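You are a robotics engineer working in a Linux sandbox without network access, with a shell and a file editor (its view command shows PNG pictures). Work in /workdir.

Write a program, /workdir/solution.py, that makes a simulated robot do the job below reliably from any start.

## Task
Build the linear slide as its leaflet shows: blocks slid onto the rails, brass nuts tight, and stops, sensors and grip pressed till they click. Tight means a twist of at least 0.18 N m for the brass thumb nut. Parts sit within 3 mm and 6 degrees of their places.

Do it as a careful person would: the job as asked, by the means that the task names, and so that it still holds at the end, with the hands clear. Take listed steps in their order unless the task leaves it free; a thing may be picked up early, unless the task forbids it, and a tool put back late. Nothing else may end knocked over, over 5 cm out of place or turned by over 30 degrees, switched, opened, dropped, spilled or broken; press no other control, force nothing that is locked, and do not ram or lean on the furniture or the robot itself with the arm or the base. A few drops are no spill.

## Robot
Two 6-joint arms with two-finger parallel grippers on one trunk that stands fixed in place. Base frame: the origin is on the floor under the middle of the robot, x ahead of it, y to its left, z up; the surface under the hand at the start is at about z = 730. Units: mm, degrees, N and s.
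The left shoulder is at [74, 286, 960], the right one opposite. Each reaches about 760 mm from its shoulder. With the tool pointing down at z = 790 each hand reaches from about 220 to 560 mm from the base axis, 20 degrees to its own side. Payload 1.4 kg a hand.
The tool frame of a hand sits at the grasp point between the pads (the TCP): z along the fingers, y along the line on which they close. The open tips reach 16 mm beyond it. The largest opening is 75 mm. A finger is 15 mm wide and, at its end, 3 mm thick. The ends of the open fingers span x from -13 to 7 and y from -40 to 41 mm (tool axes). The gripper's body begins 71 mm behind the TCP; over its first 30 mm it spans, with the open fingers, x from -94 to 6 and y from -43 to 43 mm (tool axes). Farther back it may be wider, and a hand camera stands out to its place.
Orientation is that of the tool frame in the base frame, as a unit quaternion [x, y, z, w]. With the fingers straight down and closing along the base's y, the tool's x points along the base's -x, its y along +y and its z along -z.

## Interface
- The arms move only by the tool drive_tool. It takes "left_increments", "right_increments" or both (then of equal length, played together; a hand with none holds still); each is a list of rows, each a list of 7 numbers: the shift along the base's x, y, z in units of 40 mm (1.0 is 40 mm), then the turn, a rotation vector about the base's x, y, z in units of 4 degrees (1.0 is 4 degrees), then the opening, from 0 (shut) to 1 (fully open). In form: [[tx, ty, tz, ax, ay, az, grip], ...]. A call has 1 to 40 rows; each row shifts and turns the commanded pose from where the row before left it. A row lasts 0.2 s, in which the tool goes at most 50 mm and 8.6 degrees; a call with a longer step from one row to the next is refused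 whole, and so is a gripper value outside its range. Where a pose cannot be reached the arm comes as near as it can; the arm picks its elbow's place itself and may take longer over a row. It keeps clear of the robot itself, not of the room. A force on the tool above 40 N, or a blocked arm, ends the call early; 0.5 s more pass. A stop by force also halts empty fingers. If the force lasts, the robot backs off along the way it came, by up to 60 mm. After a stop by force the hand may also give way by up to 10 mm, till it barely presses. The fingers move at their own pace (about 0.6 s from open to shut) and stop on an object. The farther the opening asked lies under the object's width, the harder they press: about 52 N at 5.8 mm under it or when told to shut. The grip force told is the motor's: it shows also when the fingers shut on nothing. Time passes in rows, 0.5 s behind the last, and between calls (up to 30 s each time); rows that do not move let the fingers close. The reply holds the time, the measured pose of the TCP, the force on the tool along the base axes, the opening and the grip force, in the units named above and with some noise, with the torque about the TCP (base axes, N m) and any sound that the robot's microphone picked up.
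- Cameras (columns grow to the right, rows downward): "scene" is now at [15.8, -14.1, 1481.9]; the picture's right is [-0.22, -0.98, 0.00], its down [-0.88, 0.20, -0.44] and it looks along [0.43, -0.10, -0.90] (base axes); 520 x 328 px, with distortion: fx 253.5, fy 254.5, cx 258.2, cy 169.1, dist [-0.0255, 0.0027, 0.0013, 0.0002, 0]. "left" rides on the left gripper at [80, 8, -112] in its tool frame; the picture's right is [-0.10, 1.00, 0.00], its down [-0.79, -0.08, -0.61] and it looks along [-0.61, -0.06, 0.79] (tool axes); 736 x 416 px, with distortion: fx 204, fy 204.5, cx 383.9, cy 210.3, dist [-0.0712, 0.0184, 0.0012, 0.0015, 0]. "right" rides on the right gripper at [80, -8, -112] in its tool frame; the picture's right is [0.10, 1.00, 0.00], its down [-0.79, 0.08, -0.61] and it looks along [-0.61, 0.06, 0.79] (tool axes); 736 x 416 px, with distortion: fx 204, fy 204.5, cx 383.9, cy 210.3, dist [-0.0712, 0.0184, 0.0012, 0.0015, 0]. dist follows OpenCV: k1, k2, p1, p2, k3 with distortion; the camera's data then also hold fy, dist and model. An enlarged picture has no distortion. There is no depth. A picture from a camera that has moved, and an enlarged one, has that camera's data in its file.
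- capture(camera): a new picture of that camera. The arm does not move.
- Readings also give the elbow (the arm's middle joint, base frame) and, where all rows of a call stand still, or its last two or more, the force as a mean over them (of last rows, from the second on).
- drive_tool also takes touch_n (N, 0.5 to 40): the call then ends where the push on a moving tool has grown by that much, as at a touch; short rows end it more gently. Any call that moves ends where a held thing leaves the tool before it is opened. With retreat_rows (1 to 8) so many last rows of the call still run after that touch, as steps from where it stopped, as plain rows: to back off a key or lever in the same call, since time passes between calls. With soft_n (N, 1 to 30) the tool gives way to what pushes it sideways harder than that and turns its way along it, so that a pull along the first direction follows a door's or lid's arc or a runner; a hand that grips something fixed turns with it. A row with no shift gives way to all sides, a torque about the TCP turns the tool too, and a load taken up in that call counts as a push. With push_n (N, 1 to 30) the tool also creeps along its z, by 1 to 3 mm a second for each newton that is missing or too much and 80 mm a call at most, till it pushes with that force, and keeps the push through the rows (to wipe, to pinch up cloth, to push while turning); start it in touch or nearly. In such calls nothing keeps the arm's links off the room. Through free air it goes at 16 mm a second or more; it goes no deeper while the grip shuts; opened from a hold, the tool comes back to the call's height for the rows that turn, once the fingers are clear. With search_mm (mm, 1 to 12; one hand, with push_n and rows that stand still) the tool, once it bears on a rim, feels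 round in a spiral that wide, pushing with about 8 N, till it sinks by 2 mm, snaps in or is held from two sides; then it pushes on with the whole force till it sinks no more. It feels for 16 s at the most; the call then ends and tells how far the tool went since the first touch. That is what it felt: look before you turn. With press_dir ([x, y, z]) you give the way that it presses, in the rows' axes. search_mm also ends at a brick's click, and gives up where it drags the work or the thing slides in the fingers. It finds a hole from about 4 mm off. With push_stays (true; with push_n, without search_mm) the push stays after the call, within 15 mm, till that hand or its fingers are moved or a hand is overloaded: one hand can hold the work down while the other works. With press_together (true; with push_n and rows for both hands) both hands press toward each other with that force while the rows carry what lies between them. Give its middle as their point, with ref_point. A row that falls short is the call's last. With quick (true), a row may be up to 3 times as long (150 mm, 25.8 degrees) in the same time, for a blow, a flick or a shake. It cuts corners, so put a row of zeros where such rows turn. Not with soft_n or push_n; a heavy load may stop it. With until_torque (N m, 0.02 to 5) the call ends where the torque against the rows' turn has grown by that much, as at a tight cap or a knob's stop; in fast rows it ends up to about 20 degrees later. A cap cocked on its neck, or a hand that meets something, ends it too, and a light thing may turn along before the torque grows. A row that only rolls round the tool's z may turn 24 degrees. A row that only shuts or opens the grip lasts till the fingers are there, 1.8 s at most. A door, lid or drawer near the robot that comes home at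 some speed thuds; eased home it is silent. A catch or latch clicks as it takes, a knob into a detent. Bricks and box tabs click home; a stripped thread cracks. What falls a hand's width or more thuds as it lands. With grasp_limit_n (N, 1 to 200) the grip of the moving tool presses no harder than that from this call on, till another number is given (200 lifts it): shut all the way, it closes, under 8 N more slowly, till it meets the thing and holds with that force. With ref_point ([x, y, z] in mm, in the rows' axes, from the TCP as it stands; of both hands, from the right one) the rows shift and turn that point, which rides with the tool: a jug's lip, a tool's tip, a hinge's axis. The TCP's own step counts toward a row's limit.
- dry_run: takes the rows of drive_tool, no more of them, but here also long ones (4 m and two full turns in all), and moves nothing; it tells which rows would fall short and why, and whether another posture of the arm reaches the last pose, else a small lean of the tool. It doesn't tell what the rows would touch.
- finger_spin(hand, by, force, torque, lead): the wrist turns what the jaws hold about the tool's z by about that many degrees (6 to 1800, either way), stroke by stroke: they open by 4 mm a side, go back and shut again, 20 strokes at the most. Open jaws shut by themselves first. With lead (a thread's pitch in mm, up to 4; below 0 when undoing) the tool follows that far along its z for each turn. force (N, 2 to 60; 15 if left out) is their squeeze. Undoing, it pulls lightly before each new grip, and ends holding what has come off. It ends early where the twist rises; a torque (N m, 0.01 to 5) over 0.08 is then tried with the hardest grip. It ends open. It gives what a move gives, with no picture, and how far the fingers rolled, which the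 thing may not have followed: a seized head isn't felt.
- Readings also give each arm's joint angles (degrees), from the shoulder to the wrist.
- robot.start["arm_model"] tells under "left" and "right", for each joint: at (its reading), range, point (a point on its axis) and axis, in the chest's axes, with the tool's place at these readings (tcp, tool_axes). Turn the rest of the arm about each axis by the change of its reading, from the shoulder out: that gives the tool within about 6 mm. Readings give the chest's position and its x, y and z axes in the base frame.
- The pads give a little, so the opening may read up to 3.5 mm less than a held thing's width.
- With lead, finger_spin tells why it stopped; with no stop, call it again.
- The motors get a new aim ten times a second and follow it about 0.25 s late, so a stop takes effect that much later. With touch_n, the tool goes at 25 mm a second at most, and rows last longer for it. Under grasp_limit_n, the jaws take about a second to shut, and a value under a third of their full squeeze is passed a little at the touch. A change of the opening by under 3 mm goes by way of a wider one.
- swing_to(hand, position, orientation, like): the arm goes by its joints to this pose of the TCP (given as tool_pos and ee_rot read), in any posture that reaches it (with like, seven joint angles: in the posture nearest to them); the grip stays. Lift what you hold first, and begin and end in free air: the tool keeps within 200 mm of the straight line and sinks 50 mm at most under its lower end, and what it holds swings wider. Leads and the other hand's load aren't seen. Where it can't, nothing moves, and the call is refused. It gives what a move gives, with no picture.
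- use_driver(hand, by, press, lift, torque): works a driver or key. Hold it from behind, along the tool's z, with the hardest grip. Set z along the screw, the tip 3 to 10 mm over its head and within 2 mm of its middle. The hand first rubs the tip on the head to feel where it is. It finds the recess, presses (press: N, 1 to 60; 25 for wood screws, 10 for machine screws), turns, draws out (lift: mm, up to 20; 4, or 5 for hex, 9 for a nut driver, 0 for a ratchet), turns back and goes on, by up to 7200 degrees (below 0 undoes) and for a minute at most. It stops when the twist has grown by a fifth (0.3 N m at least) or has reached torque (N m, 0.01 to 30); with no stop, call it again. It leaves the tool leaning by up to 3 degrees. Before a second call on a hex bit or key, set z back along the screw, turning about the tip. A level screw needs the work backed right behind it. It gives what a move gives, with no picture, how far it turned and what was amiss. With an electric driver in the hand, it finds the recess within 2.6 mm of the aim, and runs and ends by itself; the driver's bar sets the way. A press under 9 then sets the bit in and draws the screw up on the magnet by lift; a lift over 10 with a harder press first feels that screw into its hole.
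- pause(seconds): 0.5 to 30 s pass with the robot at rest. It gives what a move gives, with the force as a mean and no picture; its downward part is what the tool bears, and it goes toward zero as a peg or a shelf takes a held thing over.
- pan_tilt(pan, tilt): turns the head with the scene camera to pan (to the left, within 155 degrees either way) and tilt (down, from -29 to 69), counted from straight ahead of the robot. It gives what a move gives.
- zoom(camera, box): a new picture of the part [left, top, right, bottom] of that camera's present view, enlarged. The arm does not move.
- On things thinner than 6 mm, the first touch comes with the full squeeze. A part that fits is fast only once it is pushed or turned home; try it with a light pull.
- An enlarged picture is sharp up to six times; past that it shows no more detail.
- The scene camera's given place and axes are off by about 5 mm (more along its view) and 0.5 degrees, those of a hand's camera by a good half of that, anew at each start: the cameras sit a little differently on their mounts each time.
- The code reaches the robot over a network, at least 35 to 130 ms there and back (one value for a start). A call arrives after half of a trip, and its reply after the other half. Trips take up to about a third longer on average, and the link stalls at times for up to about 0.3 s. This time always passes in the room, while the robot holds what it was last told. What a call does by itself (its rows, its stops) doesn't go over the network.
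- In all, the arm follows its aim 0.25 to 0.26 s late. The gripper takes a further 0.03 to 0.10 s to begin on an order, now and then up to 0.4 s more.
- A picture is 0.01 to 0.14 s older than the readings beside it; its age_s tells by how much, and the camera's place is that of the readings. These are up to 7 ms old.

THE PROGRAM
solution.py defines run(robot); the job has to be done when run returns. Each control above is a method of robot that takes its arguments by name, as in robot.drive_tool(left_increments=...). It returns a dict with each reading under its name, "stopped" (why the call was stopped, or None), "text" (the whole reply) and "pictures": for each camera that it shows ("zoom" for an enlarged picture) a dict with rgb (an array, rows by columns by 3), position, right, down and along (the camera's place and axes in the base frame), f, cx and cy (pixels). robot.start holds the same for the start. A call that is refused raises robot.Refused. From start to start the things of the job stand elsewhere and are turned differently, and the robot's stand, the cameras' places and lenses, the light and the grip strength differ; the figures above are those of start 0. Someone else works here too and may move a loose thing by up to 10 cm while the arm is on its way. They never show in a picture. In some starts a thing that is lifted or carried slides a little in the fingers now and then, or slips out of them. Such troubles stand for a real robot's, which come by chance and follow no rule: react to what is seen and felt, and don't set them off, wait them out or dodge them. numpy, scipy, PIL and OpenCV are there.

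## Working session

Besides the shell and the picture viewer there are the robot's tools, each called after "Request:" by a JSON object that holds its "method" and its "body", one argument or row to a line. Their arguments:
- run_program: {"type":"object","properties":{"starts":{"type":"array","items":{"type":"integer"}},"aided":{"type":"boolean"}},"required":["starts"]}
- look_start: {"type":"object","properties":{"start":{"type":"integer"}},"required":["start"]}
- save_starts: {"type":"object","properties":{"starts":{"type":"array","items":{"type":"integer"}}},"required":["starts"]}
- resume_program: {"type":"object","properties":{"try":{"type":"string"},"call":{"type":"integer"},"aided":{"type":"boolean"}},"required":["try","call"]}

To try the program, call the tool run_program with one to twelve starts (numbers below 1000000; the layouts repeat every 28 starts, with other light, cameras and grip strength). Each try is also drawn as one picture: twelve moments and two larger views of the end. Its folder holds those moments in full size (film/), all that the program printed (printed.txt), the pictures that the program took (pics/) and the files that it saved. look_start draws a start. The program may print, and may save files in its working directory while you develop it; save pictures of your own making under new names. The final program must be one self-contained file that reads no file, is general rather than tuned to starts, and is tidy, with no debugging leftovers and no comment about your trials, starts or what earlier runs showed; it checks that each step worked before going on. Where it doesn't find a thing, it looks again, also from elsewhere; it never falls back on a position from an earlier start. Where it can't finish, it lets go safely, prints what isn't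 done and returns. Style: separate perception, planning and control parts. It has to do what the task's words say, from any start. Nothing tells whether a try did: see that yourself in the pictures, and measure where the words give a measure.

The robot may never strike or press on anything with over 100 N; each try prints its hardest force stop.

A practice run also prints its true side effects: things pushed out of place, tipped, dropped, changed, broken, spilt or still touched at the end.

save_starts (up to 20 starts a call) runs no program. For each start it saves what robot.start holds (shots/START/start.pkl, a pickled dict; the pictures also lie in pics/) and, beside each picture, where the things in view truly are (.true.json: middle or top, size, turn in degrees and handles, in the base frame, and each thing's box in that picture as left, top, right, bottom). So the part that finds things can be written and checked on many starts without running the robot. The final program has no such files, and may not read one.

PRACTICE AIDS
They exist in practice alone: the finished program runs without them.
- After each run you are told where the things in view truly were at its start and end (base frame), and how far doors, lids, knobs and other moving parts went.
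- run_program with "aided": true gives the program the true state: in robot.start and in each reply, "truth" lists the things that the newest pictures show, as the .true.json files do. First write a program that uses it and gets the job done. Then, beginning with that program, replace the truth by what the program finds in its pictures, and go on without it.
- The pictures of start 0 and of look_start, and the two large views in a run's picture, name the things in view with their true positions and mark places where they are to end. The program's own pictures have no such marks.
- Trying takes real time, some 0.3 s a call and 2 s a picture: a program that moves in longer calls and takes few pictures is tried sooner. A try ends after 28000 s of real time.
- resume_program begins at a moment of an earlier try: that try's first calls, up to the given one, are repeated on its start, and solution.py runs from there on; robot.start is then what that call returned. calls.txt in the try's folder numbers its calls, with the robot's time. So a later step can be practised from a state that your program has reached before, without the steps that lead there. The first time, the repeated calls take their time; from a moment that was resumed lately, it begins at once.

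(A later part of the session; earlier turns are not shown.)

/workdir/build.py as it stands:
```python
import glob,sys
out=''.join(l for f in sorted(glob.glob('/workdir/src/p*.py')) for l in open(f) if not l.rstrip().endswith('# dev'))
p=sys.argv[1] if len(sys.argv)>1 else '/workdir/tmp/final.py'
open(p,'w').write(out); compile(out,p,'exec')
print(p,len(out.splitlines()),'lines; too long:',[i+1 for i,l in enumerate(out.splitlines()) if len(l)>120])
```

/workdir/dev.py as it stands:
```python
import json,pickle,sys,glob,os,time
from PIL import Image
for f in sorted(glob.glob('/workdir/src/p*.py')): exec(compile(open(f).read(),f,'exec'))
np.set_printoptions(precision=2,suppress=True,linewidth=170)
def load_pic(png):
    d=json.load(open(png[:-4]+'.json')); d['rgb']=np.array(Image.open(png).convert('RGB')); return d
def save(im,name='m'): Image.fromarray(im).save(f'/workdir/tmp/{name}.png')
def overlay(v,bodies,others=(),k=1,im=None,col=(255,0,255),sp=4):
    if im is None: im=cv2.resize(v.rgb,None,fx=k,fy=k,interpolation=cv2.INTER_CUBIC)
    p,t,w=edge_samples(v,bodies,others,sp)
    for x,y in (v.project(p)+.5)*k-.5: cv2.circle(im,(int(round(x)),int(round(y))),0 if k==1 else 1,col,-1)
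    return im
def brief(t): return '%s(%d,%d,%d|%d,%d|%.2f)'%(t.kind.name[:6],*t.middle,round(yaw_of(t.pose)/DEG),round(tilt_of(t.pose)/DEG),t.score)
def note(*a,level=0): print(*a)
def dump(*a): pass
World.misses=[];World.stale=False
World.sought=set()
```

View /workdir/tmp/m.png

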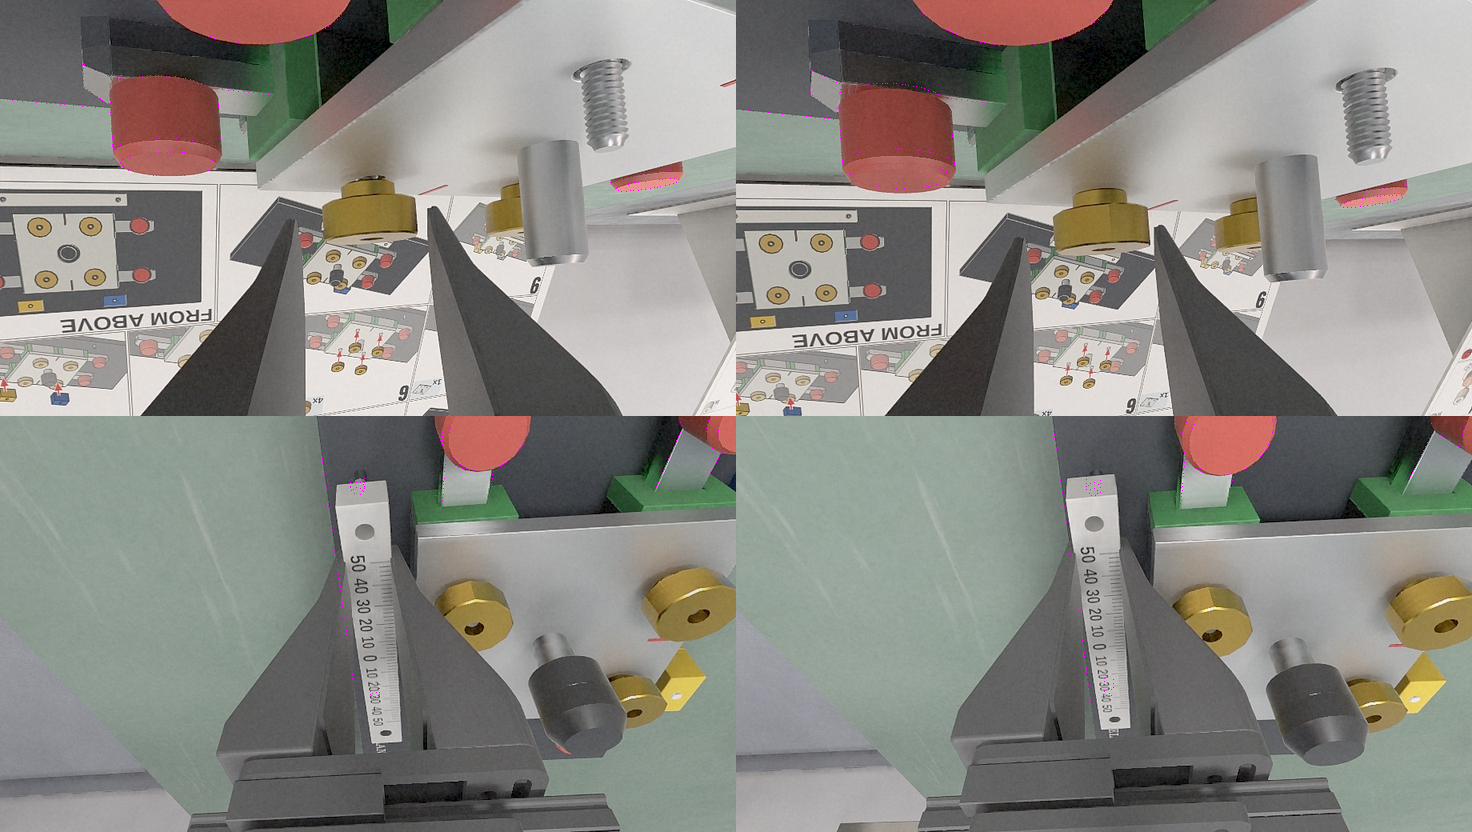

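```bash
cd /workdir && ls && ls tmp | head -50 && diff -r old/src_049 src | head -200
```

```text
J
L
N
P
T
__pycache__
b10.py
build.py
c1.py
c10.py
c11.py
c12.py
c13.py
c14.py
c15.py
c16.py
c17.py
c18.py
c19.py
c2.py
c20.py
c21.py
c22.py
c23.py
c24.py
c25.py
c25b.py
c26.py
c27.py
c28.py
c29.py
c3.py
c30.py
c31.py
c32.py
c33.py
c34.py
c4.py
c5.py
c6.py
c7.py
c8.py
c9.py
crop.py
dev.py
devrun.py
e1.py
e2.py
e3.py
e4.py
e5.py
ed.py
ends.py
exp.py
fitdims.py
lint.py
mos.py
old
pics
plot.py
q.py
runs
shots
show.py
sol_dev.py
sol_nut.py
sol_nut2.py
solution.py
src
start0
tmp
tracept.py
why.py
a.py
a.txt
b.py
b.txt
c.py
cal.pkl
drill.off
dry.pkl
e.py
e30.py
e31.py
e32.py
e33.py
fast
final.py
groups.pkl
guard.pkl
hook.off
leaf.png
m.png
m0.png
m1.png
n1.py
o0
o1
own.pkl
parts.png
resume.txt
worlds.pkl
diff -r old/src_049/p6_eyes.py src/p6_eyes.py
107,108c107,108
<     def observe(self, arm, view, things, own=FIXED, doubt=FIXED, least=0.6):
<         """Fits things to a hand's view. The misfit is shared out between the arm, their own slack and a doubt."""
---
>     def _fit(self, arm, view, things, cov):
>         """Fits things to a hand's view: their middle, the arm's rates there, the misfit to expect, and the fit."""
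112,113c112,117
<         expected = rates @ arm.calibration.cov @ rates.T + own + doubt + np.outer(depth, depth)
<         fit = locate(view, things, self._around(arm, things), about, expected)
---
>         expected = rates @ arm.calibration.cov @ rates.T + cov + np.outer(depth, depth)
>         return about, rates, expected, locate(view, things, self._around(arm, things), about, expected)
> 
>     def observe(self, arm, view, things, own=FIXED, doubt=FIXED, least=0.6):
>         """Takes in a good fit of things. The misfit is shared out between the arm, their own slack and a doubt."""
>         about, rates, expected, fit = self._fit(arm, view, things, own + doubt)
159a164,177
>     def see_bed(self, arm, view):
>         """Takes bearings from the bed and what is fixed on it. A poor fit may mean that the bed has been pushed."""
>         world, bed, carriage = self.world, self.world.bed.pose, self.world.carriage()
>         fixed, doubt = [world.bed] + [part for part in world.fitted() if part not in carriage], slack(0.1, 0.03)
>         if self.observe(arm, view, fixed, doubt=doubt, least=0.8):
>             return True
>         better = max(self._fit(arm, view, fixed, doubt)[-1].support + 0.12, 0.68)
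>         if not self.observe(arm, view, fixed, slack((4, 4, 0), (0, 0, 2)), doubt, better):
>             return self.observe(arm, view, fixed, doubt=doubt, least=0.55)
>         note("BEDMOVE", twist_between(bed, world.bed.pose) * (1, 1, 1, 57, 57, 57))  # dev
>         for part in carriage:
>             part.pose = world.bed.pose @ inv(bed) @ part.pose
>         return True
> 
161,165c179,180
<         """Takes bearings from the bed and what is fixed on it, and then sees where the carriage stands."""
<         world = self.world
<         carriage = world.carriage()
<         fixed = [world.bed] + [part for part in world.fitted() if part not in carriage]
<         seen = self.observe(arm, view, fixed, doubt=slack(0.1, 0.03), least=0.55)
---
>         """As see_bed, and then sees where the carriage stands."""
>         world, seen = self.world, self.see_bed(arm, view)
169c184
<                      or self.observe(arm, view, carriage, far, least=0.6))
---
>                      or self.observe(arm, view, world.carriage(), far, least=0.6))
diff -r old/src_049/p7_plan.py src/p7_plan.py
311a312
>         sinking = nut.pose[2, 3] - self.world.ground(centre) if arm is None else 0
315c316
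<             costs = self.cost(turner, around, hold.width + 8, things)
---
>             costs = self.cost(turner, raised(around, -sinking), hold.width + 8, things)
diff -r old/src_049/p8_skills.py src/p8_skills.py
7a8,9
> # This much of a nut's way down is left to be turned by feel.
> LAST_TURN = 130 * DEG
333c335
<         """Turns a nut down to the table with a light grip."""
---
>         """Turns a nut down with a light grip, as far as the gap under it can be trusted."""
335c337
<         left = self.eyes.turn_left(arm, nut)
---
>         left = self.eyes.turn_left(arm, nut) - LAST_TURN
346c348
<             before, left = left, self.eyes.turn_left(arm, nut)
---
>             before, left = left, self.eyes.turn_left(arm, nut) - LAST_TURN
350c352
<         required(left < 2 * math.pi, "run the nut down")
---
>         required(left < 1.2 * math.pi, "run the nut down")
356c358
<         for _ in range(math.ceil(500 * DEG / sweep)):
---
>         for _ in range(math.ceil(650 * DEG / sweep)):
diff -r old/src_049/p9_job.py src/p9_job.py
368a369
>                 note(__import__("traceback").format_exc())  # dev
```

```bash
cd /workdir && rm -f tmp/fast && cat sol_dev.py && cat tmp/resume.txt; python build.py && python lint.py tmp/final.py; wc tmp/final.py; sed -n 300,385p src/p8_skills.py
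```

```text
import sys; sys.path.insert(0,'/workdir')
import dev,devrun,os,random,json
def again(p,r):
    job=devrun.get(p,r)
    for a,b in zip(job.steps,dev.leaflet()):
        for s,t in zip(a.sites,b.sites): s.place,s.depth=t.place,t.depth
    if os.path.exists('/workdir/tmp/hook.py'):
        g={}; exec(open('/workdir/tmp/hook.py').read(),g); return g['hook'](job)
    job.run()
def drill(robot,odds):
    """practice only: opens the fingers in mid-carry, to exercise the recovery"""
    rng=random.Random(str(robot.start['left_tool_pos'])+str(robot.start['pictures']['scene']['f'])); pick=dev.Hands.pick; last=[None]
    def p(s,leg):
        pick(s,leg)
        if last[0] is None and rng.random()<odds.get(leg.part.kind.name,0): leg.arm.robot.drop=(rng.uniform(0.1,0.85),leg.arm.width); last[0]=1
        elif leg.role=='site': last[0]=None
    dev.Hands.pick=p
def run(robot):
    f='/workdir/tmp/resume.txt'
    if os.path.exists('/workdir/tmp/fast'):
        dev.Hands.run_down=dev.Hands.slacken=dev.Hands.tighten=lambda s,nut:None
    if os.path.exists('/workdir/tmp/drill'): drill(robot,json.load(open('/workdir/tmp/drill')))
    if robot.start['time']>0 and os.path.exists(f):
        p=open(f).read().strip(); devrun.go(robot,lambda r:again(p,r),int(p[-8:-4]))
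    else: devrun.go(robot,dev.run)
/workdir/runs/039_start49/v/state0253.pkl
/workdir/tmp/final.py 3089 lines; too long: []
unused local __init__ mask
unused local _blank_out mask
3083                 print("Stopped:", trouble)
3085         print("Not done: " + ", ".join(undone) if undone else "The slide is built.")
  3089  19312 156879 tmp/final.py
        offs = eyes.nuts_off(arm)
        force = 1.5
        for _ in range(50):
            left, worst = -(offs.max() + offs.min()) / 2, np.abs(offs).max()
            arm.rock(along * math.copysign(force, left), skew_of(offs))
            offs = eyes.nuts_off(arm)
            before, left = left, -(offs.max() + offs.min()) / 2
            note(" jog", force, before - left, left, 0)  # dev
            if (abs(left) < 0.4 and not 1 < np.abs(offs).max() < worst - 0.1) or force > 7:
                break
            slow = abs(before) - abs(left) < min(abs(left) / 2, 0.6 if force < 3.2 else 0.25)
            force = 1.0 if before * left < 0.2 else force + 0.5 * slow
        arm.set_fingers(hold.width + 10)
        self.lift_off(arm, handle)

    def centre_carriage(self, allowed):
        for limit in (allowed, 2.5, 2.8, 3.2):
            if np.abs(self.eyes.nuts_off(self.working)).max() < limit:
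                return
            self.walk_carriage()
        raise Trouble("could not bring the carriage to the middle")

    def turn(self, arm, nut, tool, start, end, force=0.0):
        """Swings the tool round a nut between two clockwise angles from a pose, while it presses down."""
        arc = [turned(tool, -UP * angle, nut.middle) for angle in np.linspace(start, end, 25)[1:]]
        arm.follow([arm.calibration.joints(T) for T in arc], 18, free=False, force=-UP * force)

    def reach_for(self, nut):
        """Brings a hand over a nut; gives the arm, its grasp at the start of a stroke, and the stroke's angle."""
        arm, tool, sweep = required(self.planner.stroke(nut), "turn the nut")
        note("strokes", arm.hand, -math.asin(tool[2, 0]) / DEG, heading_of(tool) / DEG, sweep / DEG)  # dev
        self.travel(arm, raised(tool, 22), NUT_OPENING)
        return arm, inv(nut.pose) @ tool, sweep

    def run_down(self, nut):
        """Turns a nut down with a light grip, as far as the gap under it can be trusted."""
        arm, grasp, sweep = self.reach_for(nut)
        left = self.eyes.turn_left(arm, nut) - LAST_TURN
        while left > 45 * DEG:
            count = math.ceil(left / sweep)
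            angle = left / count
            for _ in range(min(max(count - 2, 2), 5, count)):
                arm.settle(nut.pose @ grasp, 2.5, 2.5)
                arm.set_fingers(0, grasp_limit_n=15)
                self.turn(arm, nut, nut.pose @ grasp, 0, angle, 0.5)
                nut.pose = raised(nut.pose, -PITCH * angle / (2 * math.pi))
                arm.set_fingers(NUT_OPENING, grasp_limit_n=200)
                self.turn(arm, nut, nut.pose @ grasp, angle, 0)
            before, left = left, self.eyes.turn_left(arm, nut) - LAST_TURN
            if left > before - angle / 2:
                break
        self.lift_off(arm, nut)
        required(left < 1.2 * math.pi, "run the nut down")

    def tighten(self, nut):
        """Turns a nut on in small steps with a firm grip until it is tight."""
        arm, grasp, sweep = self.reach_for(nut)
        most = 0.0
        for _ in range(math.ceil(650 * DEG / sweep)):
            self.eyes.turn_left(arm, nut)
            arm.settle(nut.pose @ grasp, 1.2, 1.8)
            arm.set_fingers(0, grasp_limit_n=200)
            angle, twist = 0.0, most
            while angle < sweep - 6 * DEG and most < TWIST_AIM and (most < TWIST_LEAST or twist > most - 0.04):
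                step = (12 if twist < 0.14 else 5) * DEG
                self.turn(arm, nut, nut.pose @ grasp, angle, angle + step)
                angle, twist = angle + step, arm.twist() * (arm.width > 22)
                most = max(most, twist)
                note(" turned %.0f twist %.2f" % (angle / DEG, twist), arm.width, apply(arm.pose, PINCH) - nut.pose[:3, 3], arm.robot.last[arm.hand + "_grip_force"])  # dev
            arm.set_fingers(NUT_OPENING)
            if most > TWIST_LEAST:
                break
            self.turn(arm, nut, nut.pose @ grasp, angle, 0)
        self.lift_off(arm, nut)
        required(most > TWIST_LEAST, "tighten the nut")
        nut.pose = raised(nut.pose, self.world.ground(nut.middle) - nut.pose[2, 3])

    def slacken(self, nut):
        """Undoes a nut by one stroke."""
        arm, grasp, sweep = self.reach_for(nut)
        angle = min(sweep, 100 * DEG)
        self.turn(arm, nut, raised(nut.pose @ grasp, 22), 0, angle)
        self.eyes.turn_left(arm, nut)
        arm.settle(turned(nut.pose @ grasp, -UP * angle, nut.middle), 1.2, 1.8)
        arm.set_fingers(0, grasp_limit_n=200)
        self.turn(arm, nut, nut.pose @ grasp, angle, 0)
```

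```bash
cd /workdir && cp sol_dev.py solution.py && ls tmp/fast tmp/drill tmp/hook.py 2>&1
```

```text
ls: cannot access 'tmp/fast': No such file or directory
ls: cannot access 'tmp/drill': No such file or directory
ls: cannot access 'tmp/hook.py': No such file or directory
```

Request:
{"method": "run_program", "body": {
  "starts": [174,140,141,142,143,144,145,148,149,150,151,152]
}}

```text
start 174: the program ran to its end; ended at 2688 s after 1745 calls; force stops 0; side effects: none; picture: runs/050_start174/film.png
truly, at the start (base frame, mm): slide bed middle [555.0, 78.0, 742.0], turned -90.0 degrees; slide rail middle [430.0, 133.0, 737.0], turned -85.0 degrees; slide rail middle [341.0, 188.0, 737.0], turned 82.0 degrees; runner block middle [560.0, -227.0, 751.0], turned 77.0 degrees; runner block middle [631.0, -262.0, 751.0], turned 63.0 degrees; runner block middle [427.0, -267.0, 751.0], turned -87.0 degrees; runner block middle [406.0, -116.0, 751.0], turned -129.0 degrees; slide table middle [648.0, 365.0, 748.0], turned 83.0 degrees; white scale bar middle [520.0, 371.0, 737.0], turned 104.0 degrees; brass thumb nut middle [379.0, 14.0, 737.0], turned -66.0 degrees; red end stop middle [626.0, -161.0, 749.0], turned 53.0 degrees; brass thumb nut middle [325.0, 44.0, 737.0], turned -160.0 degrees; red end stop middle [339.0, -307.0, 749.0], turned -5.0 degrees; brass thumb nut middle [430.0, -17.0, 737.0], turned 179.0 degrees; red end stop middle [725.0, -165.0, 749.0], turned 14.0 degrees; brass thumb nut middle [341.0, -181.0, 737.0], turned -60.0 degrees
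truly, at the end (base frame, mm): slide bed middle [555.0, 78.0, 742.0], turned -90.0 degrees; slide rail middle [591.0, 78.0, 751.0], turned -90.0 degrees; slide rail middle [519.0, 78.0, 751.0], turned 90.0 degrees; runner block middle [519.0, 107.0, 767.0], turned -90.0 degrees; runner block middle [592.0, 50.0, 767.0], turned 90.0 degrees; runner block middle [520.0, 49.0, 767.0], turned -90.0 degrees; runner block middle [591.0, 106.0, 767.0], turned -91.0 degrees; slide table middle [556.0, 78.0, 786.0], turned 90.0 degrees; white scale bar middle [483.0, 78.0, 751.0], turned -90.0 degrees; brass thumb nut middle [519.0, 107.0, 783.0], turned 9.0 degrees; red end stop middle [591.0, -8.0, 755.0], turned 69.0 degrees; brass thumb nut middle [592.0, 50.0, 783.0], turned -150.0 degrees; red end stop middle [519.0, 164.0, 755.0], turned 87.0 degrees; brass thumb nut middle [520.0, 49.0, 783.0], turned -168.0 degrees; red end stop middle [519.0, -8.0, 755.0], turned 59.0 degrees; brass thumb nut middle [591.0, 106.0, 783.0], turned -15.0 degrees
The slide is built.
calls 1745 sim 2688 real 2892

start 140: the program ran to its end; ended at 2301 s after 1297 calls; force stops 0; side effects: none; picture: runs/050_start140/film.png
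truly, at the start (base frame, mm): slide bed middle [405.0, -22.0, 742.0], turned -90.0 degrees; slide rail middle [267.0, 9.0, 737.0], turned -92.0 degrees; slide rail middle [206.0, 18.0, 737.0], turned 88.0 degrees; runner block middle [544.0, -361.0, 751.0], turned -56.0 degrees; runner block middle [275.0, -369.0, 751.0], turned -86.0 degrees; runner block middle [516.0, -262.0, 751.0], turned -65.0 degrees; runner block middle [211.0, -414.0, 751.0], turned -8.0 degrees; slide table middle [407.0, 314.0, 748.0], turned 89.0 degrees; white scale bar middle [315.0, 252.0, 737.0], turned 82.0 degrees; brass thumb nut middle [186.0, -352.0, 737.0], turned 160.0 degrees; red end stop middle [205.0, -253.0, 742.0], turned -63.0 degrees; brass thumb nut middle [205.0, -158.0, 737.0], turned 125.0 degrees; red end stop middle [390.0, -335.0, 749.0], turned -37.0 degrees; brass thumb nut middle [219.0, -223.0, 737.0], turned 167.0 degrees; red end stop middle [207.0, -311.0, 749.0], turned -73.0 degrees; brass thumb nut middle [449.0, -298.0, 737.0], turned 144.0 degrees
truly, at the end (base frame, mm): slide bed middle [405.0, -22.0, 742.0], turned -90.0 degrees; slide rail middle [441.0, -22.0, 751.0], turned -90.0 degrees; slide rail middle [369.0, -22.0, 751.0], turned 90.0 degrees; runner block middle [441.0, 8.0, 767.0], turned 89.0 degrees; runner block middle [441.0, -50.0, 767.0], turned 90.0 degrees; runner block middle [369.0, 5.0, 767.0], turned 89.0 degrees; runner block middle [370.0, -52.0, 767.0], turned 89.0 degrees; slide table middle [406.0, -22.0, 786.0], turned 91.0 degrees; white scale bar middle [333.0, -22.0, 751.0], turned -90.0 degrees; brass thumb nut middle [370.0, -52.0, 783.0], turned -31.0 degrees; red end stop middle [369.0, -108.0, 755.0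], turned 1.0 degrees; brass thumb nut middle [369.0, 5.0, 783.0], turned 116.0 degrees; red end stop middle [441.0, -108.0, 755.0], turned -7.0 degrees; brass thumb nut middle [441.0, -50.0, 783.0], turned 2.0 degrees; red end stop middle [369.0, 64.0, 755.0], turned 43.0 degrees; brass thumb nut middle [441.0, 8.0, 783.0], turned -131.0 degrees
The slide is built.
calls 1297 sim 2301 real 2175

start 141: the program ran to its end; ended at 2144 s after 1222 calls; force stops 0; side effects: none; picture: runs/050_start141/film.png
truly, at the start (base frame, mm): slide bed middle [405.0, 28.0, 742.0], turned -90.0 degrees; slide rail middle [179.0, 202.0, 737.0], turned -93.0 degrees; slide rail middle [219.0, 152.0, 737.0], turned -89.0 degrees; runner block middle [503.0, -176.0, 751.0], turned 175.0 degrees; runner block middle [588.0, -229.0, 751.0], turned -13.0 degrees; runner block middle [432.0, -207.0, 751.0], turned -75.0 degrees; runner block middle [198.0, -55.0, 751.0], turned 164.0 degrees; slide table middle [420.0, 346.0, 748.0], turned -80.0 degrees; white scale bar middle [322.0, 347.0, 737.0], turned -91.0 degrees; brass thumb nut middle [196.0, -378.0, 737.0], turned -75.0 degrees; red end stop middle [182.0, -213.0, 749.0], turned 132.0 degrees; brass thumb nut middle [265.0, -137.0, 737.0], turned -31.0 degrees; red end stop middle [414.0, -291.0, 749.0], turned 2.0 degrees; brass thumb nut middle [253.0, -268.0, 737.0], turned -107.0 degrees; red end stop middle [512.0, -259.0, 749.0], turned 156.0 degrees; brass thumb nut middle [273.0, -216.0, 737.0], turned -17.0 degrees
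truly, at the end (base frame, mm): slide bed middle [405.0, 28.0, 742.0], turned -90.0 degrees; slide rail middle [369.0, 28.0, 751.0], turned -90.0 degrees; slide rail middle [441.0, 28.0, 751.0], turned -90.0 degrees; runner block middle [441.0, 58.0, 767.0], turned -91.0 degrees; runner block middle [369.0, 57.0, 767.0], turned 89.0 degrees; runner block middle [441.0, 0.0, 767.0], turned 89.0 degrees; runner block middle [369.0, -1.0, 767.0], turned -91.0 degrees; slide table middle [406.0, 28.0, 786.0], turned -89.0 degrees; white scale bar middle [333.0, 28.0, 751.0], turned -90.0 degrees; brass thumb nut middle [369.0, -1.0, 783.0], turned 108.0 degrees; red end stop middle [369.0, -58.0, 755.0], turned 102.0 degrees; brass thumb nut middle [441.0, 58.0, 783.0], turned -115.0 degrees; red end stop middle [441.0, -58.0, 755.0], turned 32.0 degrees; brass thumb nut middle [369.0, 57.0, 783.0], turned -61.0 degrees; red end stop middle [369.0, 114.0, 755.0], turned -143.0 degrees; brass thumb nut middle [441.0, 0.0, 783.0], turned 22.0 degrees
The slide is built.
calls 1222 sim 2144 real 2039

start 142: the program ran to its end; ended at 2163 s after 1323 calls; force stops 0; side effects: none; picture: runs/050_start142/film.png
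truly, at the start (base frame, mm): slide bed middle [455.0, -22.0, 742.0], turned -90.0 degrees; slide rail middle [299.0, 40.0, 737.0], turned -86.0 degrees; slide rail middle [254.0, 23.0, 737.0], turned -94.0 degrees; runner block middle [582.0, -175.0, 751.0], turned 94.0 degrees; runner block middle [534.0, -275.0, 751.0], turned -10.0 degrees; runner block middle [651.0, -352.0, 751.0], turned 141.0 degrees; runner block middle [446.0, -349.0, 751.0], turned -95.0 degrees; slide table middle [477.0, 258.0, 748.0], turned -175.0 degrees; white scale bar middle [346.0, 261.0, 737.0], turned -88.0 degrees; brass thumb nut middle [233.0, -147.0, 737.0], turned -141.0 degrees; red end stop middle [606.0, -112.0, 749.0], turned -149.0 degrees; brass thumb nut middle [433.0, -288.0, 737.0], turned -101.0 degrees; red end stop middle [305.0, -167.0, 749.0], turned 138.0 degrees; brass thumb nut middle [316.0, -353.0, 737.0], turned -174.0 degrees; red end stop middle [283.0, -230.0, 749.0], turned -145.0 degrees; brass thumb nut middle [525.0, -378.0, 737.0], turned -163.0 degrees
truly, at the end (base frame, mm): slide bed middle [455.0, -22.0, 742.0], turned -90.0 degrees; slide rail middle [419.0, -22.0, 751.0], turned -90.0 degrees; slide rail middle [491.0, -22.0, 751.0], turned -90.0 degrees; runner block middle [419.0, -51.0, 767.0], turned 89.0 degrees; runner block middle [491.0, -51.0, 767.0], turned 89.0 degrees; runner block middle [419.0, 7.0, 767.0], turned -91.0 degrees; runner block middle [491.0, 7.0, 767.0], turned 89.0 degrees; slide table middle [455.0, -22.0, 786.0], turned 90.0 degrees; white scale bar middle [382.0, -22.0, 751.0], turned -90.0 degrees; brass thumb nut middle [491.0, 7.0, 783.0], turned -78.0 degrees; red end stop middle [419.0,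 -108.0, 755.0], turned -103.0 degrees; brass thumb nut middle [491.0, -51.0, 783.0], turned -36.0 degrees; red end stop middle [491.0, 64.0, 755.0], turned 167.0 degrees; brass thumb nut middle [419.0, 7.0, 783.0], turned -109.0 degrees; red end stop middle [419.0, 64.0, 755.0], turned -144.0 degrees; brass thumb nut middle [419.0, -51.0, 783.0], turned -55.0 degrees
The slide is built.
calls 1323 sim 2163 real 2155

start 143: the program ran to its end; ended at 2338 s after 1379 calls; force stops 0; side effects: none; picture: runs/050_start143/film.png
truly, at the start (base frame, mm): slide bed middle [505.0, 78.0, 742.0], turned -90.0 degrees; slide rail middle [379.0, 25.0, 737.0], turned -89.0 degrees; slide rail middle [310.0, 39.0, 737.0], turned -106.0 degrees; runner block middle [566.0, -180.0, 751.0], turned -83.0 degrees; runner block middle [723.0, -242.0, 751.0], turned -93.0 degrees; runner block middle [496.0, -133.0, 751.0], turned -95.0 degrees; runner block middle [628.0, -272.0, 751.0], turned -63.0 degrees; slide table middle [646.0, 382.0, 748.0], turned 39.0 degrees; white scale bar middle [422.0, 374.0, 737.0], turned 118.0 degrees; brass thumb nut middle [365.0, -130.0, 737.0], turned -23.0 degrees; red end stop middle [456.0, -299.0, 753.0], turned 45.0 degrees; brass thumb nut middle [374.0, -182.0, 737.0], turned 55.0 degrees; red end stop middle [328.0, -279.0, 749.0], turned 89.0 degrees; brass thumb nut middle [299.0, -191.0, 737.0], turned 109.0 degrees; red end stop middle [377.0, -249.0, 749.0], turned -156.0 degrees; brass thumb nut middle [656.0, -179.0, 737.0], turned 34.0 degrees
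truly, at the end (base frame, mm): slide bed middle [505.0, 78.0, 742.0], turned -90.0 degrees; slide rail middle [541.0, 78.0, 751.0], turned -90.0 degrees; slide rail middle [469.0, 78.0, 751.0], turned -90.0 degrees; runner block middle [542.0, 49.0, 767.0], turned -90.0 degrees; runner block middle [470.0, 49.0, 767.0], turned -90.0 degrees; runner block middle [541.0, 107.0, 767.0], turned -91.0 degrees; runner block middle [470.0, 107.0, 767.0], turned -89.0 degrees; slide table middle [506.0, 78.0, 786.0], turned 89.0 degrees; white scale bar middle [432.0, 78.0, 751.0], turned -90.0 degrees; brass thumb nut middle [470.0, 107.0, 783.0], turned 69.0 degrees; red end stop middle [469.0, 164.0, 755.0], turned 106.0 degrees; brass thumb nut middle [542.0, 49.0, 783.0], turned 130.0 degrees; red end stop middle [469.0, -8.0, 755.0], turned 119.0 degrees; brass thumb nut middle [541.0, 107.0, 783.0], turned 178.0 degrees; red end stop middle [541.0, 164.0, 755.0], turned -156.0 degrees; brass thumb nut middle [470.0, 49.0, 783.0], turned 68.0 degrees
The slide is built.
calls 1379 sim 2338 real 2253

start 144: the program ran to its end; ended at 2652 s after 1616 calls; force stops 0; side effects: none; picture: runs/050_start144/film.png
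truly, at the start (base frame, mm): slide bed middle [455.0, 128.0, 742.0], turned -90.0 degrees; slide rail middle [311.0, 114.0, 737.0], turned -86.0 degrees; slide rail middle [270.0, 67.0, 737.0], turned -88.0 degrees; runner block middle [582.0, -94.0, 751.0], turned -89.0 degrees; runner block middle [546.0, -195.0, 751.0], turned -78.0 degrees; runner block middle [486.0, -100.0, 751.0], turned -158.0 degrees; runner block middle [476.0, -215.0, 751.0], turned -93.0 degrees; slide table middle [504.0, 374.0, 748.0], turned -7.0 degrees; white scale bar middle [330.0, 433.0, 737.0], turned 118.0 degrees; brass thumb nut middle [309.0, -141.0, 737.0], turned -180.0 degrees; red end stop middle [584.0, 35.0, 749.0], turned -87.0 degrees; brass thumb nut middle [328.0, -48.0, 737.0], turned -115.0 degrees; red end stop middle [358.0, -202.0, 753.0], turned 156.0 degrees; brass thumb nut middle [280.0, -70.0, 737.0], turned 96.0 degrees; red end stop middle [695.0, -201.0, 749.0], turned 65.0 degrees; brass thumb nut middle [279.0, -191.0, 737.0], turned -23.0 degrees
truly, at the end (base frame, mm): slide bed middle [455.0, 128.0, 742.0], turned -90.0 degrees; slide rail middle [420.0, 128.0, 751.0], turned -90.0 degrees; slide rail middle [491.0, 128.0, 751.0], turned -90.0 degrees; runner block middle [420.0, 157.0, 767.0], turned -90.0 degrees; runner block middle [420.0, 99.0, 767.0], turned -90.0 degrees; runner block middle [491.0, 158.0, 767.0], turned -91.0 degrees; runner block middle [491.0, 99.0, 767.0], turned -90.0 degrees; slide table middle [455.0, 128.0, 786.0], turned -90.0 degrees; white scale bar middle [383.0, 128.0, 751.0], turned -90.0 degrees; brass thumb nut middle [420.0, 157.0, 783.0], turned -111.0 degrees; red end stop middle [419.0, 214.0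, 755.0], turned -117.0 degrees; brass thumb nut middle [491.0, 99.0, 783.0], turned -46.0 degrees; red end stop middle [491.0, 42.0, 755.0], turned -175.0 degrees; brass thumb nut middle [491.0, 158.0, 783.0], turned -166.0 degrees; red end stop middle [419.0, 42.0, 755.0], turned 50.0 degrees; brass thumb nut middle [420.0, 99.0, 783.0], turned -11.0 degrees
The slide is built.
calls 1616 sim 2652 real 2924

start 145: the program ran to its end; ended at 2208 s after 1295 calls; force stops 0; side effects: none; picture: runs/050_start145/film.png
truly, at the start (base frame, mm): slide bed middle [405.0, 28.0, 742.0], turned -90.0 degrees; slide rail middle [257.0, 1.0, 737.0], turned 88.0 degrees; slide rail middle [217.0, 36.0, 737.0], turned -91.0 degrees; runner block middle [498.0, -191.0, 751.0], turned -78.0 degrees; runner block middle [589.0, -285.0, 751.0], turned 59.0 degrees; runner block middle [409.0, -255.0, 751.0], turned 102.0 degrees; runner block middle [410.0, -341.0, 751.0], turned -78.0 degrees; slide table middle [261.0, 273.0, 748.0], turned 80.0 degrees; white scale bar middle [330.0, 429.0, 737.0], turned -9.0 degrees; brass thumb nut middle [185.0, -129.0, 737.0], turned 138.0 degrees; red end stop middle [484.0, -370.0, 749.0], turned 12.0 degrees; brass thumb nut middle [224.0, -237.0, 737.0], turned 10.0 degrees; red end stop middle [259.0, -163.0, 749.0], turned -177.0 degrees; brass thumb nut middle [194.0, -322.0, 737.0], turned -39.0 degrees; red end stop middle [173.0, -7.0, 749.0], turned 114.0 degrees; brass thumb nut middle [246.0, -305.0, 737.0], turned -118.0 degrees
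truly, at the end (base frame, mm): slide bed middle [405.0, 28.0, 742.0], turned -90.0 degrees; slide rail middle [441.0, 29.0, 751.0], turned -90.0 degrees; slide rail middle [369.0, 28.0, 751.0], turned -90.0 degrees; runner block middle [369.0, 0.0, 767.0], turned -90.0 degrees; runner block middle [441.0, 58.0, 767.0], turned 89.0 degrees; runner block middle [369.0, 56.0, 767.0], turned -90.0 degrees; runner block middle [442.0, 0.0, 767.0], turned 89.0 degrees; slide table middle [405.0, 28.0, 786.0], turned 91.0 degrees; white scale bar middle [332.0, 28.0, 751.0], turned -90.0 degrees; brass thumb nut middle [369.0, 56.0, 783.0], turned -73.0 degrees; red end stop middle [441.0, -58.0, 755.0], turned 56.0 degrees; brass thumb nut middle [442.0, 0.0, 783.0], turned 12.0 degrees; red end stop middle [441.0, 114.0, 755.0], turned -132.0 degrees; brass thumb nut middle [369.0, 0.0, 783.0], turned -45.0 degrees; red end stop middle [369.0, 114.0, 755.0], turned -81.0 degrees; brass thumb nut middle [441.0, 58.0, 783.0], turned 20.0 degrees
The slide is built.
calls 1295 sim 2208 real 2127

start 148: the program ran to its end; ended at 2057 s after 1159 calls; force stops 0; side effects: none; picture: runs/050_start148/film.png
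truly, at the start (base frame, mm): slide bed middle [405.0, -72.0, 742.0], turned -90.0 degrees; slide rail middle [267.0, -35.0, 737.0], turned -96.0 degrees; slide rail middle [202.0, -23.0, 737.0], turned 100.0 degrees; runner block middle [474.0, -295.0, 751.0], turned -102.0 degrees; runner block middle [479.0, -378.0, 751.0], turned 130.0 degrees; runner block middle [401.0, -323.0, 751.0], turned -77.0 degrees; runner block middle [558.0, -368.0, 751.0], turned -19.0 degrees; slide table middle [494.0, 270.0, 748.0], turned -82.0 degrees; white scale bar middle [284.0, 287.0, 737.0], turned 25.0 degrees; brass thumb nut middle [189.0, -293.0, 737.0], turned 55.0 degrees; red end stop middle [267.0, -186.0, 749.0], turned -89.0 degrees; brass thumb nut middle [234.0, -410.0, 737.0], turned 75.0 degrees; red end stop middle [631.0, -352.0, 749.0], turned 36.0 degrees; brass thumb nut middle [402.0, -400.0, 737.0], turned 61.0 degrees; red end stop middle [223.0, -348.0, 749.0], turned 70.0 degrees; brass thumb nut middle [223.0, -184.0, 737.0], turned -102.0 degrees
truly, at the end (base frame, mm): slide bed middle [405.0, -72.0, 742.0], turned -90.0 degrees; slide rail middle [441.0, -72.0, 751.0], turned -90.0 degrees; slide rail middle [369.0, -72.0, 751.0], turned 90.0 degrees; runner block middle [370.0, -101.0, 767.0], turned -91.0 degrees; runner block middle [441.0, -100.0, 767.0], turned -90.0 degrees; runner block middle [369.0, -43.0, 767.0], turned 90.0 degrees; runner block middle [441.0, -43.0, 767.0], turned 89.0 degrees; slide table middle [406.0, -71.0, 786.0], turned -89.0 degrees; white scale bar middle [332.0, -72.0, 751.0], turned -90.0 degrees; brass thumb nut middle [370.0, -101.0, 783.0], turned 150.0 degrees; red end stop middle [441.0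, 14.0, 755.0], turned -104.0 degrees; brass thumb nut middle [441.0, -100.0, 783.0], turned -112.0 degrees; red end stop middle [369.0, -158.0, 755.0], turned 51.0 degrees; brass thumb nut middle [441.0, -43.0, 783.0], turned -176.0 degrees; red end stop middle [369.0, 14.0, 755.0], turned -155.0 degrees; brass thumb nut middle [369.0, -43.0, 783.0], turned 6.0 degrees
The slide is built.
calls 1159 sim 2057 real 1969

start 149: the program ran to its end; ended at 2118 s after 1221 calls; force stops 0; side effects: none; picture: runs/050_start149/film.png
truly, at the start (base frame, mm): slide bed middle [455.0, -22.0, 742.0], turned -90.0 degrees; slide rail middle [333.0, -54.0, 737.0], turned -85.0 degrees; slide rail middle [256.0, -11.0, 737.0], turned 70.0 degrees; runner block middle [241.0, -176.0, 751.0], turned 176.0 degrees; runner block middle [522.0, -307.0, 751.0], turned 25.0 degrees; runner block middle [444.0, -237.0, 751.0], turned 89.0 degrees; runner block middle [465.0, -383.0, 751.0], turned 90.0 degrees; slide table middle [524.0, 323.0, 748.0], turned -136.0 degrees; white scale bar middle [336.0, 253.0, 737.0], turned 50.0 degrees; brass thumb nut middle [223.0, -243.0, 737.0], turned -26.0 degrees; brass thumb nut middle [274.0, -273.0, 737.0], turned 83.0 degrees; red end stop middle [293.0, -274.0, 742.0], turned -36.0 degrees; brass thumb nut middle [297.0, -341.0, 737.0], turned -11.0 degrees; red end stop middle [346.0, -370.0, 749.0], turned -122.0 degrees; brass thumb nut middle [231.0, -356.0, 737.0], turned -113.0 degrees; red end stop middle [643.0, -271.0, 749.0], turned -44.0 degrees
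truly, at the end (base frame, mm): slide bed middle [455.0, -22.0, 742.0], turned -90.0 degrees; slide rail middle [419.0, -22.0, 751.0], turned -90.0 degrees; slide rail middle [491.0, -22.0, 751.0], turned 90.0 degrees; runner block middle [420.0, -49.0, 767.0], turned -90.0 degrees; runner block middle [491.0, 7.0, 767.0], turned 89.0 degrees; runner block middle [419.0, 7.0, 767.0], turned 90.0 degrees; runner block middle [491.0, -51.0, 767.0], turned -90.0 degrees; slide table middle [455.0, -22.0, 786.0], turned -90.0 degrees; white scale bar middle [382.0, -22.0, 751.0], turned -90.0 degrees; brass thumb nut middle [420.0, -49.0, 783.0], turned 154.0 degrees; red end stop middle [491.0, -108.0, 755.0], turned 18.0 degrees; brass thumb nut middle [491.0, -51.0, 783.0], turned -17.0 degrees; red end stop middle [419.0, -108.0, 755.0], turned 30.0 degrees; brass thumb nut middle [491.0, 7.0, 783.0], turned 98.0 degrees; red end stop middle [491.0, 64.0, 755.0], turned -61.0 degrees; brass thumb nut middle [419.0, 7.0, 783.0], turned 67.0 degrees
The slide is built.
calls 1221 sim 2118 real 2050

start 150: the program ran to its end; ended at 2139 s after 1261 calls; force stops 0; side effects: none; picture: runs/050_start150/film.png
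truly, at the start (base frame, mm): slide bed middle [405.0, 28.0, 742.0], turned -90.0 degrees; slide rail middle [277.0, 4.0, 737.0], turned -96.0 degrees; slide rail middle [215.0, 52.0, 737.0], turned -101.0 degrees; runner block middle [635.0, -312.0, 751.0], turned 41.0 degrees; runner block middle [247.0, -258.0, 751.0], turned 112.0 degrees; runner block middle [398.0, -236.0, 751.0], turned -92.0 degrees; runner block middle [265.0, -181.0, 751.0], turned 1.0 degrees; slide table middle [316.0, 350.0, 748.0], turned 61.0 degrees; white scale bar middle [307.0, 234.0, 737.0], turned 8.0 degrees; brass thumb nut middle [532.0, -184.0, 737.0], turned -72.0 degrees; red end stop middle [479.0, -243.0, 749.0], turned 177.0 degrees; brass thumb nut middle [193.0, -91.0, 737.0], turned 56.0 degrees; red end stop middle [549.0, -106.0, 749.0], turned -65.0 degrees; brass thumb nut middle [528.0, -295.0, 737.0], turned 157.0 degrees; red end stop middle [422.0, -339.0, 749.0], turned 178.0 degrees; brass thumb nut middle [463.0, -173.0, 737.0], turned 131.0 degrees
truly, at the end (base frame, mm): slide bed middle [405.0, 28.0, 742.0], turned -90.0 degrees; slide rail middle [441.0, 28.0, 751.0], turned -90.0 degrees; slide rail middle [369.0, 28.0, 751.0], turned -90.0 degrees; runner block middle [441.0, 58.0, 767.0], turned 89.0 degrees; runner block middle [369.0, -1.0, 767.0], turned -91.0 degrees; runner block middle [441.0, 0.0, 767.0], turned -91.0 degrees; runner block middle [369.0, 56.0, 767.0], turned 89.0 degrees; slide table middle [405.0, 28.0, 786.0], turned 91.0 degrees; white scale bar middle [333.0, 28.0, 751.0], turned -90.0 degrees; brass thumb nut middle [441.0, 58.0, 783.0], turned -11.0 degrees; red end stop middle [369.0, 114.0, 755.0], turned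 -137.0 degrees; brass thumb nut middle [369.0, -1.0, 783.0], turned 149.0 degrees; red end stop middle [369.0, -58.0, 755.0], turned -80.0 degrees; brass thumb nut middle [441.0, 0.0, 783.0], turned -94.0 degrees; red end stop middle [441.0, -58.0, 755.0], turned -152.0 degrees; brass thumb nut middle [369.0, 56.0, 783.0], turned 164.0 degrees
The slide is built.
calls 1261 sim 2139 real 2016

start 151: the program ran to its end; ended at 1219 s after 780 calls; force stops 0; side effects: none; picture: runs/050_start151/film.png
truly, at the start (base frame, mm): slide bed middle [505.0, 128.0, 742.0], turned -90.0 degrees; slide rail middle [380.0, 111.0, 737.0], turned -96.0 degrees; slide rail middle [317.0, 136.0, 737.0], turned -91.0 degrees; runner block middle [713.0, -144.0, 751.0], turned -11.0 degrees; runner block middle [541.0, -281.0, 751.0], turned -46.0 degrees; runner block middle [365.0, -137.0, 751.0], turned 87.0 degrees; runner block middle [693.0, -264.0, 751.0], turned -132.0 degrees; slide table middle [684.0, 468.0, 748.0], turned 24.0 degrees; white scale bar middle [342.0, 535.0, 737.0], turned 171.0 degrees; brass thumb nut middle [289.0, -147.0, 737.0], turned -67.0 degrees; red end stop middle [268.0, 51.0, 749.0], turned 21.0 degrees; brass thumb nut middle [330.0, 4.0, 737.0], turned -90.0 degrees; red end stop middle [602.0, -121.0, 749.0], turned -118.0 degrees; brass thumb nut middle [279.0, -36.0, 737.0], turned -46.0 degrees; red end stop middle [597.0, -177.0, 749.0], turned -94.0 degrees; brass thumb nut middle [485.0, -153.0, 737.0], turned 123.0 degrees
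truly, at the end (base frame, mm): slide bed middle [505.0, 128.0, 742.0], turned -90.0 degrees; slide rail middle [469.0, 128.0, 751.0], turned -90.0 degrees; slide rail middle [541.0, 128.0, 751.0], turned -90.0 degrees; runner block middle [469.0, 100.0, 767.0], turned -91.0 degrees; runner block middle [541.0, 100.0, 767.0], turned 89.0 degrees; runner block middle [541.0, 156.0, 767.0], turned 90.0 degrees; runner block middle [470.0, 156.0, 767.0], turned -90.0 degrees; slide table middle [684.0, 468.0, 748.0], turned 24.0 degrees; white scale bar middle [342.0, 535.0, 737.0], turned 171.0 degrees; brass thumb nut middle [289.0, -147.0, 737.0], turned -67.0 degrees; red end stop middle [541.0, 214.0, 755.0], turned 65.0 degrees; brass thumb nut middle [330.0, 4.0, 737.0], turned -90.0 degrees; red end stop middle [469.0, 42.0, 755.0], turned -73.0 degrees; brass thumb nut middle [279.0, -36.0, 737.0], turned -46.0 degrees; red end stop middle [469.0, 214.0, 755.0], turned -49.0 degrees; brass thumb nut middle [485.0, -153.0, 737.0], turned 123.0 degrees
Stopped: hopeless
Not done: table, nuts, grip, sensors, scale bar
calls 780 sim 1219 real 1090

start 152: the program ran to its end; ended at 2402 s after 1446 calls; force stops 0; side effects: none; picture: runs/050_start152/film.png
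truly, at the start (base frame, mm): slide bed middle [505.0, 128.0, 742.0], turned -90.0 degrees; slide rail middle [377.0, 194.0, 737.0], turned -94.0 degrees; slide rail middle [319.0, 188.0, 737.0], turned -93.0 degrees; runner block middle [628.0, -93.0, 751.0], turned 83.0 degrees; runner block middle [678.0, -210.0, 751.0], turned -74.0 degrees; runner block middle [540.0, -113.0, 751.0], turned 62.0 degrees; runner block middle [508.0, -212.0, 751.0], turned -96.0 degrees; slide table middle [524.0, 402.0, 748.0], turned 1.0 degrees; white scale bar middle [422.0, 507.0, 737.0], turned -15.0 degrees; brass thumb nut middle [347.0, -126.0, 737.0], turned -37.0 degrees; red end stop middle [628.0, 110.0, 749.0], turned 38.0 degrees; brass thumb nut middle [302.0, -175.0, 737.0], turned -164.0 degrees; red end stop middle [361.0, -68.0, 749.0], turned 37.0 degrees; brass thumb nut middle [333.0, 5.0, 737.0], turned 25.0 degrees; red end stop middle [585.0, -246.0, 749.0], turned -116.0 degrees; brass thumb nut middle [283.0, -119.0, 737.0], turned -41.0 degrees
truly, at the end (base frame, mm): slide bed middle [505.0, 128.0, 742.0], turned -90.0 degrees; slide rail middle [469.0, 128.0, 751.0], turned -90.0 degrees; slide rail middle [541.0, 128.0, 751.0], turned -90.0 degrees; runner block middle [469.0, 156.0, 767.0], turned 90.0 degrees; runner block middle [470.0, 100.0, 767.0], turned -90.0 degrees; runner block middle [541.0, 157.0, 767.0], turned 90.0 degrees; runner block middle [542.0, 101.0, 767.0], turned -90.0 degrees; slide table middle [506.0, 129.0, 786.0], turned -89.0 degrees; white scale bar middle [433.0, 128.0, 751.0], turned -90.0 degrees; brass thumb nut middle [542.0, 101.0, 783.0], turned 2.0 degrees; red end stop middle [541.0, 42.0, 755.0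], turned -8.0 degrees; brass thumb nut middle [470.0, 100.0, 783.0], turned 177.0 degrees; red end stop middle [541.0, 214.0, 755.0], turned 84.0 degrees; brass thumb nut middle [469.0, 156.0, 783.0], turned 120.0 degrees; red end stop middle [469.0, 42.0, 755.0], turned -71.0 degrees; brass thumb nut middle [541.0, 157.0, 783.0], turned 51.0 degrees
The slide is built.
calls 1446 sim 2402 real 2318
```

```bash
cd /workdir && cp old/solution_049.py solution.py; ./L 050_start151 740 790 | cut -c1-220 | tail -60; grep -l BEDMOVE runs/050_*/v/* 2>/dev/null | head; ls runs/050_start151 runs/050_start151/v | head -30; cat L
```

```text
743 1136 RESYNC True [0.03 0.29 -0.4 0.0 0.0 -0.0]
744 1136 search left []
746 1146 RESYNC True [0.05 -0.16 -0.2 -0.0 0.0 0.1]
749 1151 search right []
753 1161 RESYNC True [0.14 -0.02 0.2 -0.2 0.0 0.1]
754 1161 search left []
759 1170 search right []
764 1182 search left []
769 1195 search right []
774 1205 search left []
779 1210 search right []
779 1210 Traceback (most recent call last):
runs/050_start151:
calls.txt
film
film.png
log.txt
pics
printed.txt
solution.py
v

runs/050_start151/v:
0010_survey.pkl
0013_see.pkl
0019_see.pkl
0025_see.pkl
0028_see.pkl
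0031_see.pkl
0039_see.pkl
0043_see.pkl
0045_see.pkl
0050_held.pkl
0050_see.pkl
0052_held.pkl
0052_see.pkl
0058_held.pkl
0058_see.pkl
0061_measure.pkl
0061_see.pkl
0064_see.pkl
0066_see.pkl
#!/bin/bash
# L run from to [pattern]
f=$(ls -d runs/$1)/log.txt
grep '^0|' $f | awk -F'[| ]' -v a=$2 -v b=$3 '$2>=a && $2<=b' | cut -c3- | grep -E "${4:-.}" | sed -E 's/ +/ /g; s/\[ /[/g; s/ \]/]/g; s/([0-9]\.[0-9])[0-9]([] ])/\1\2/3g'
```

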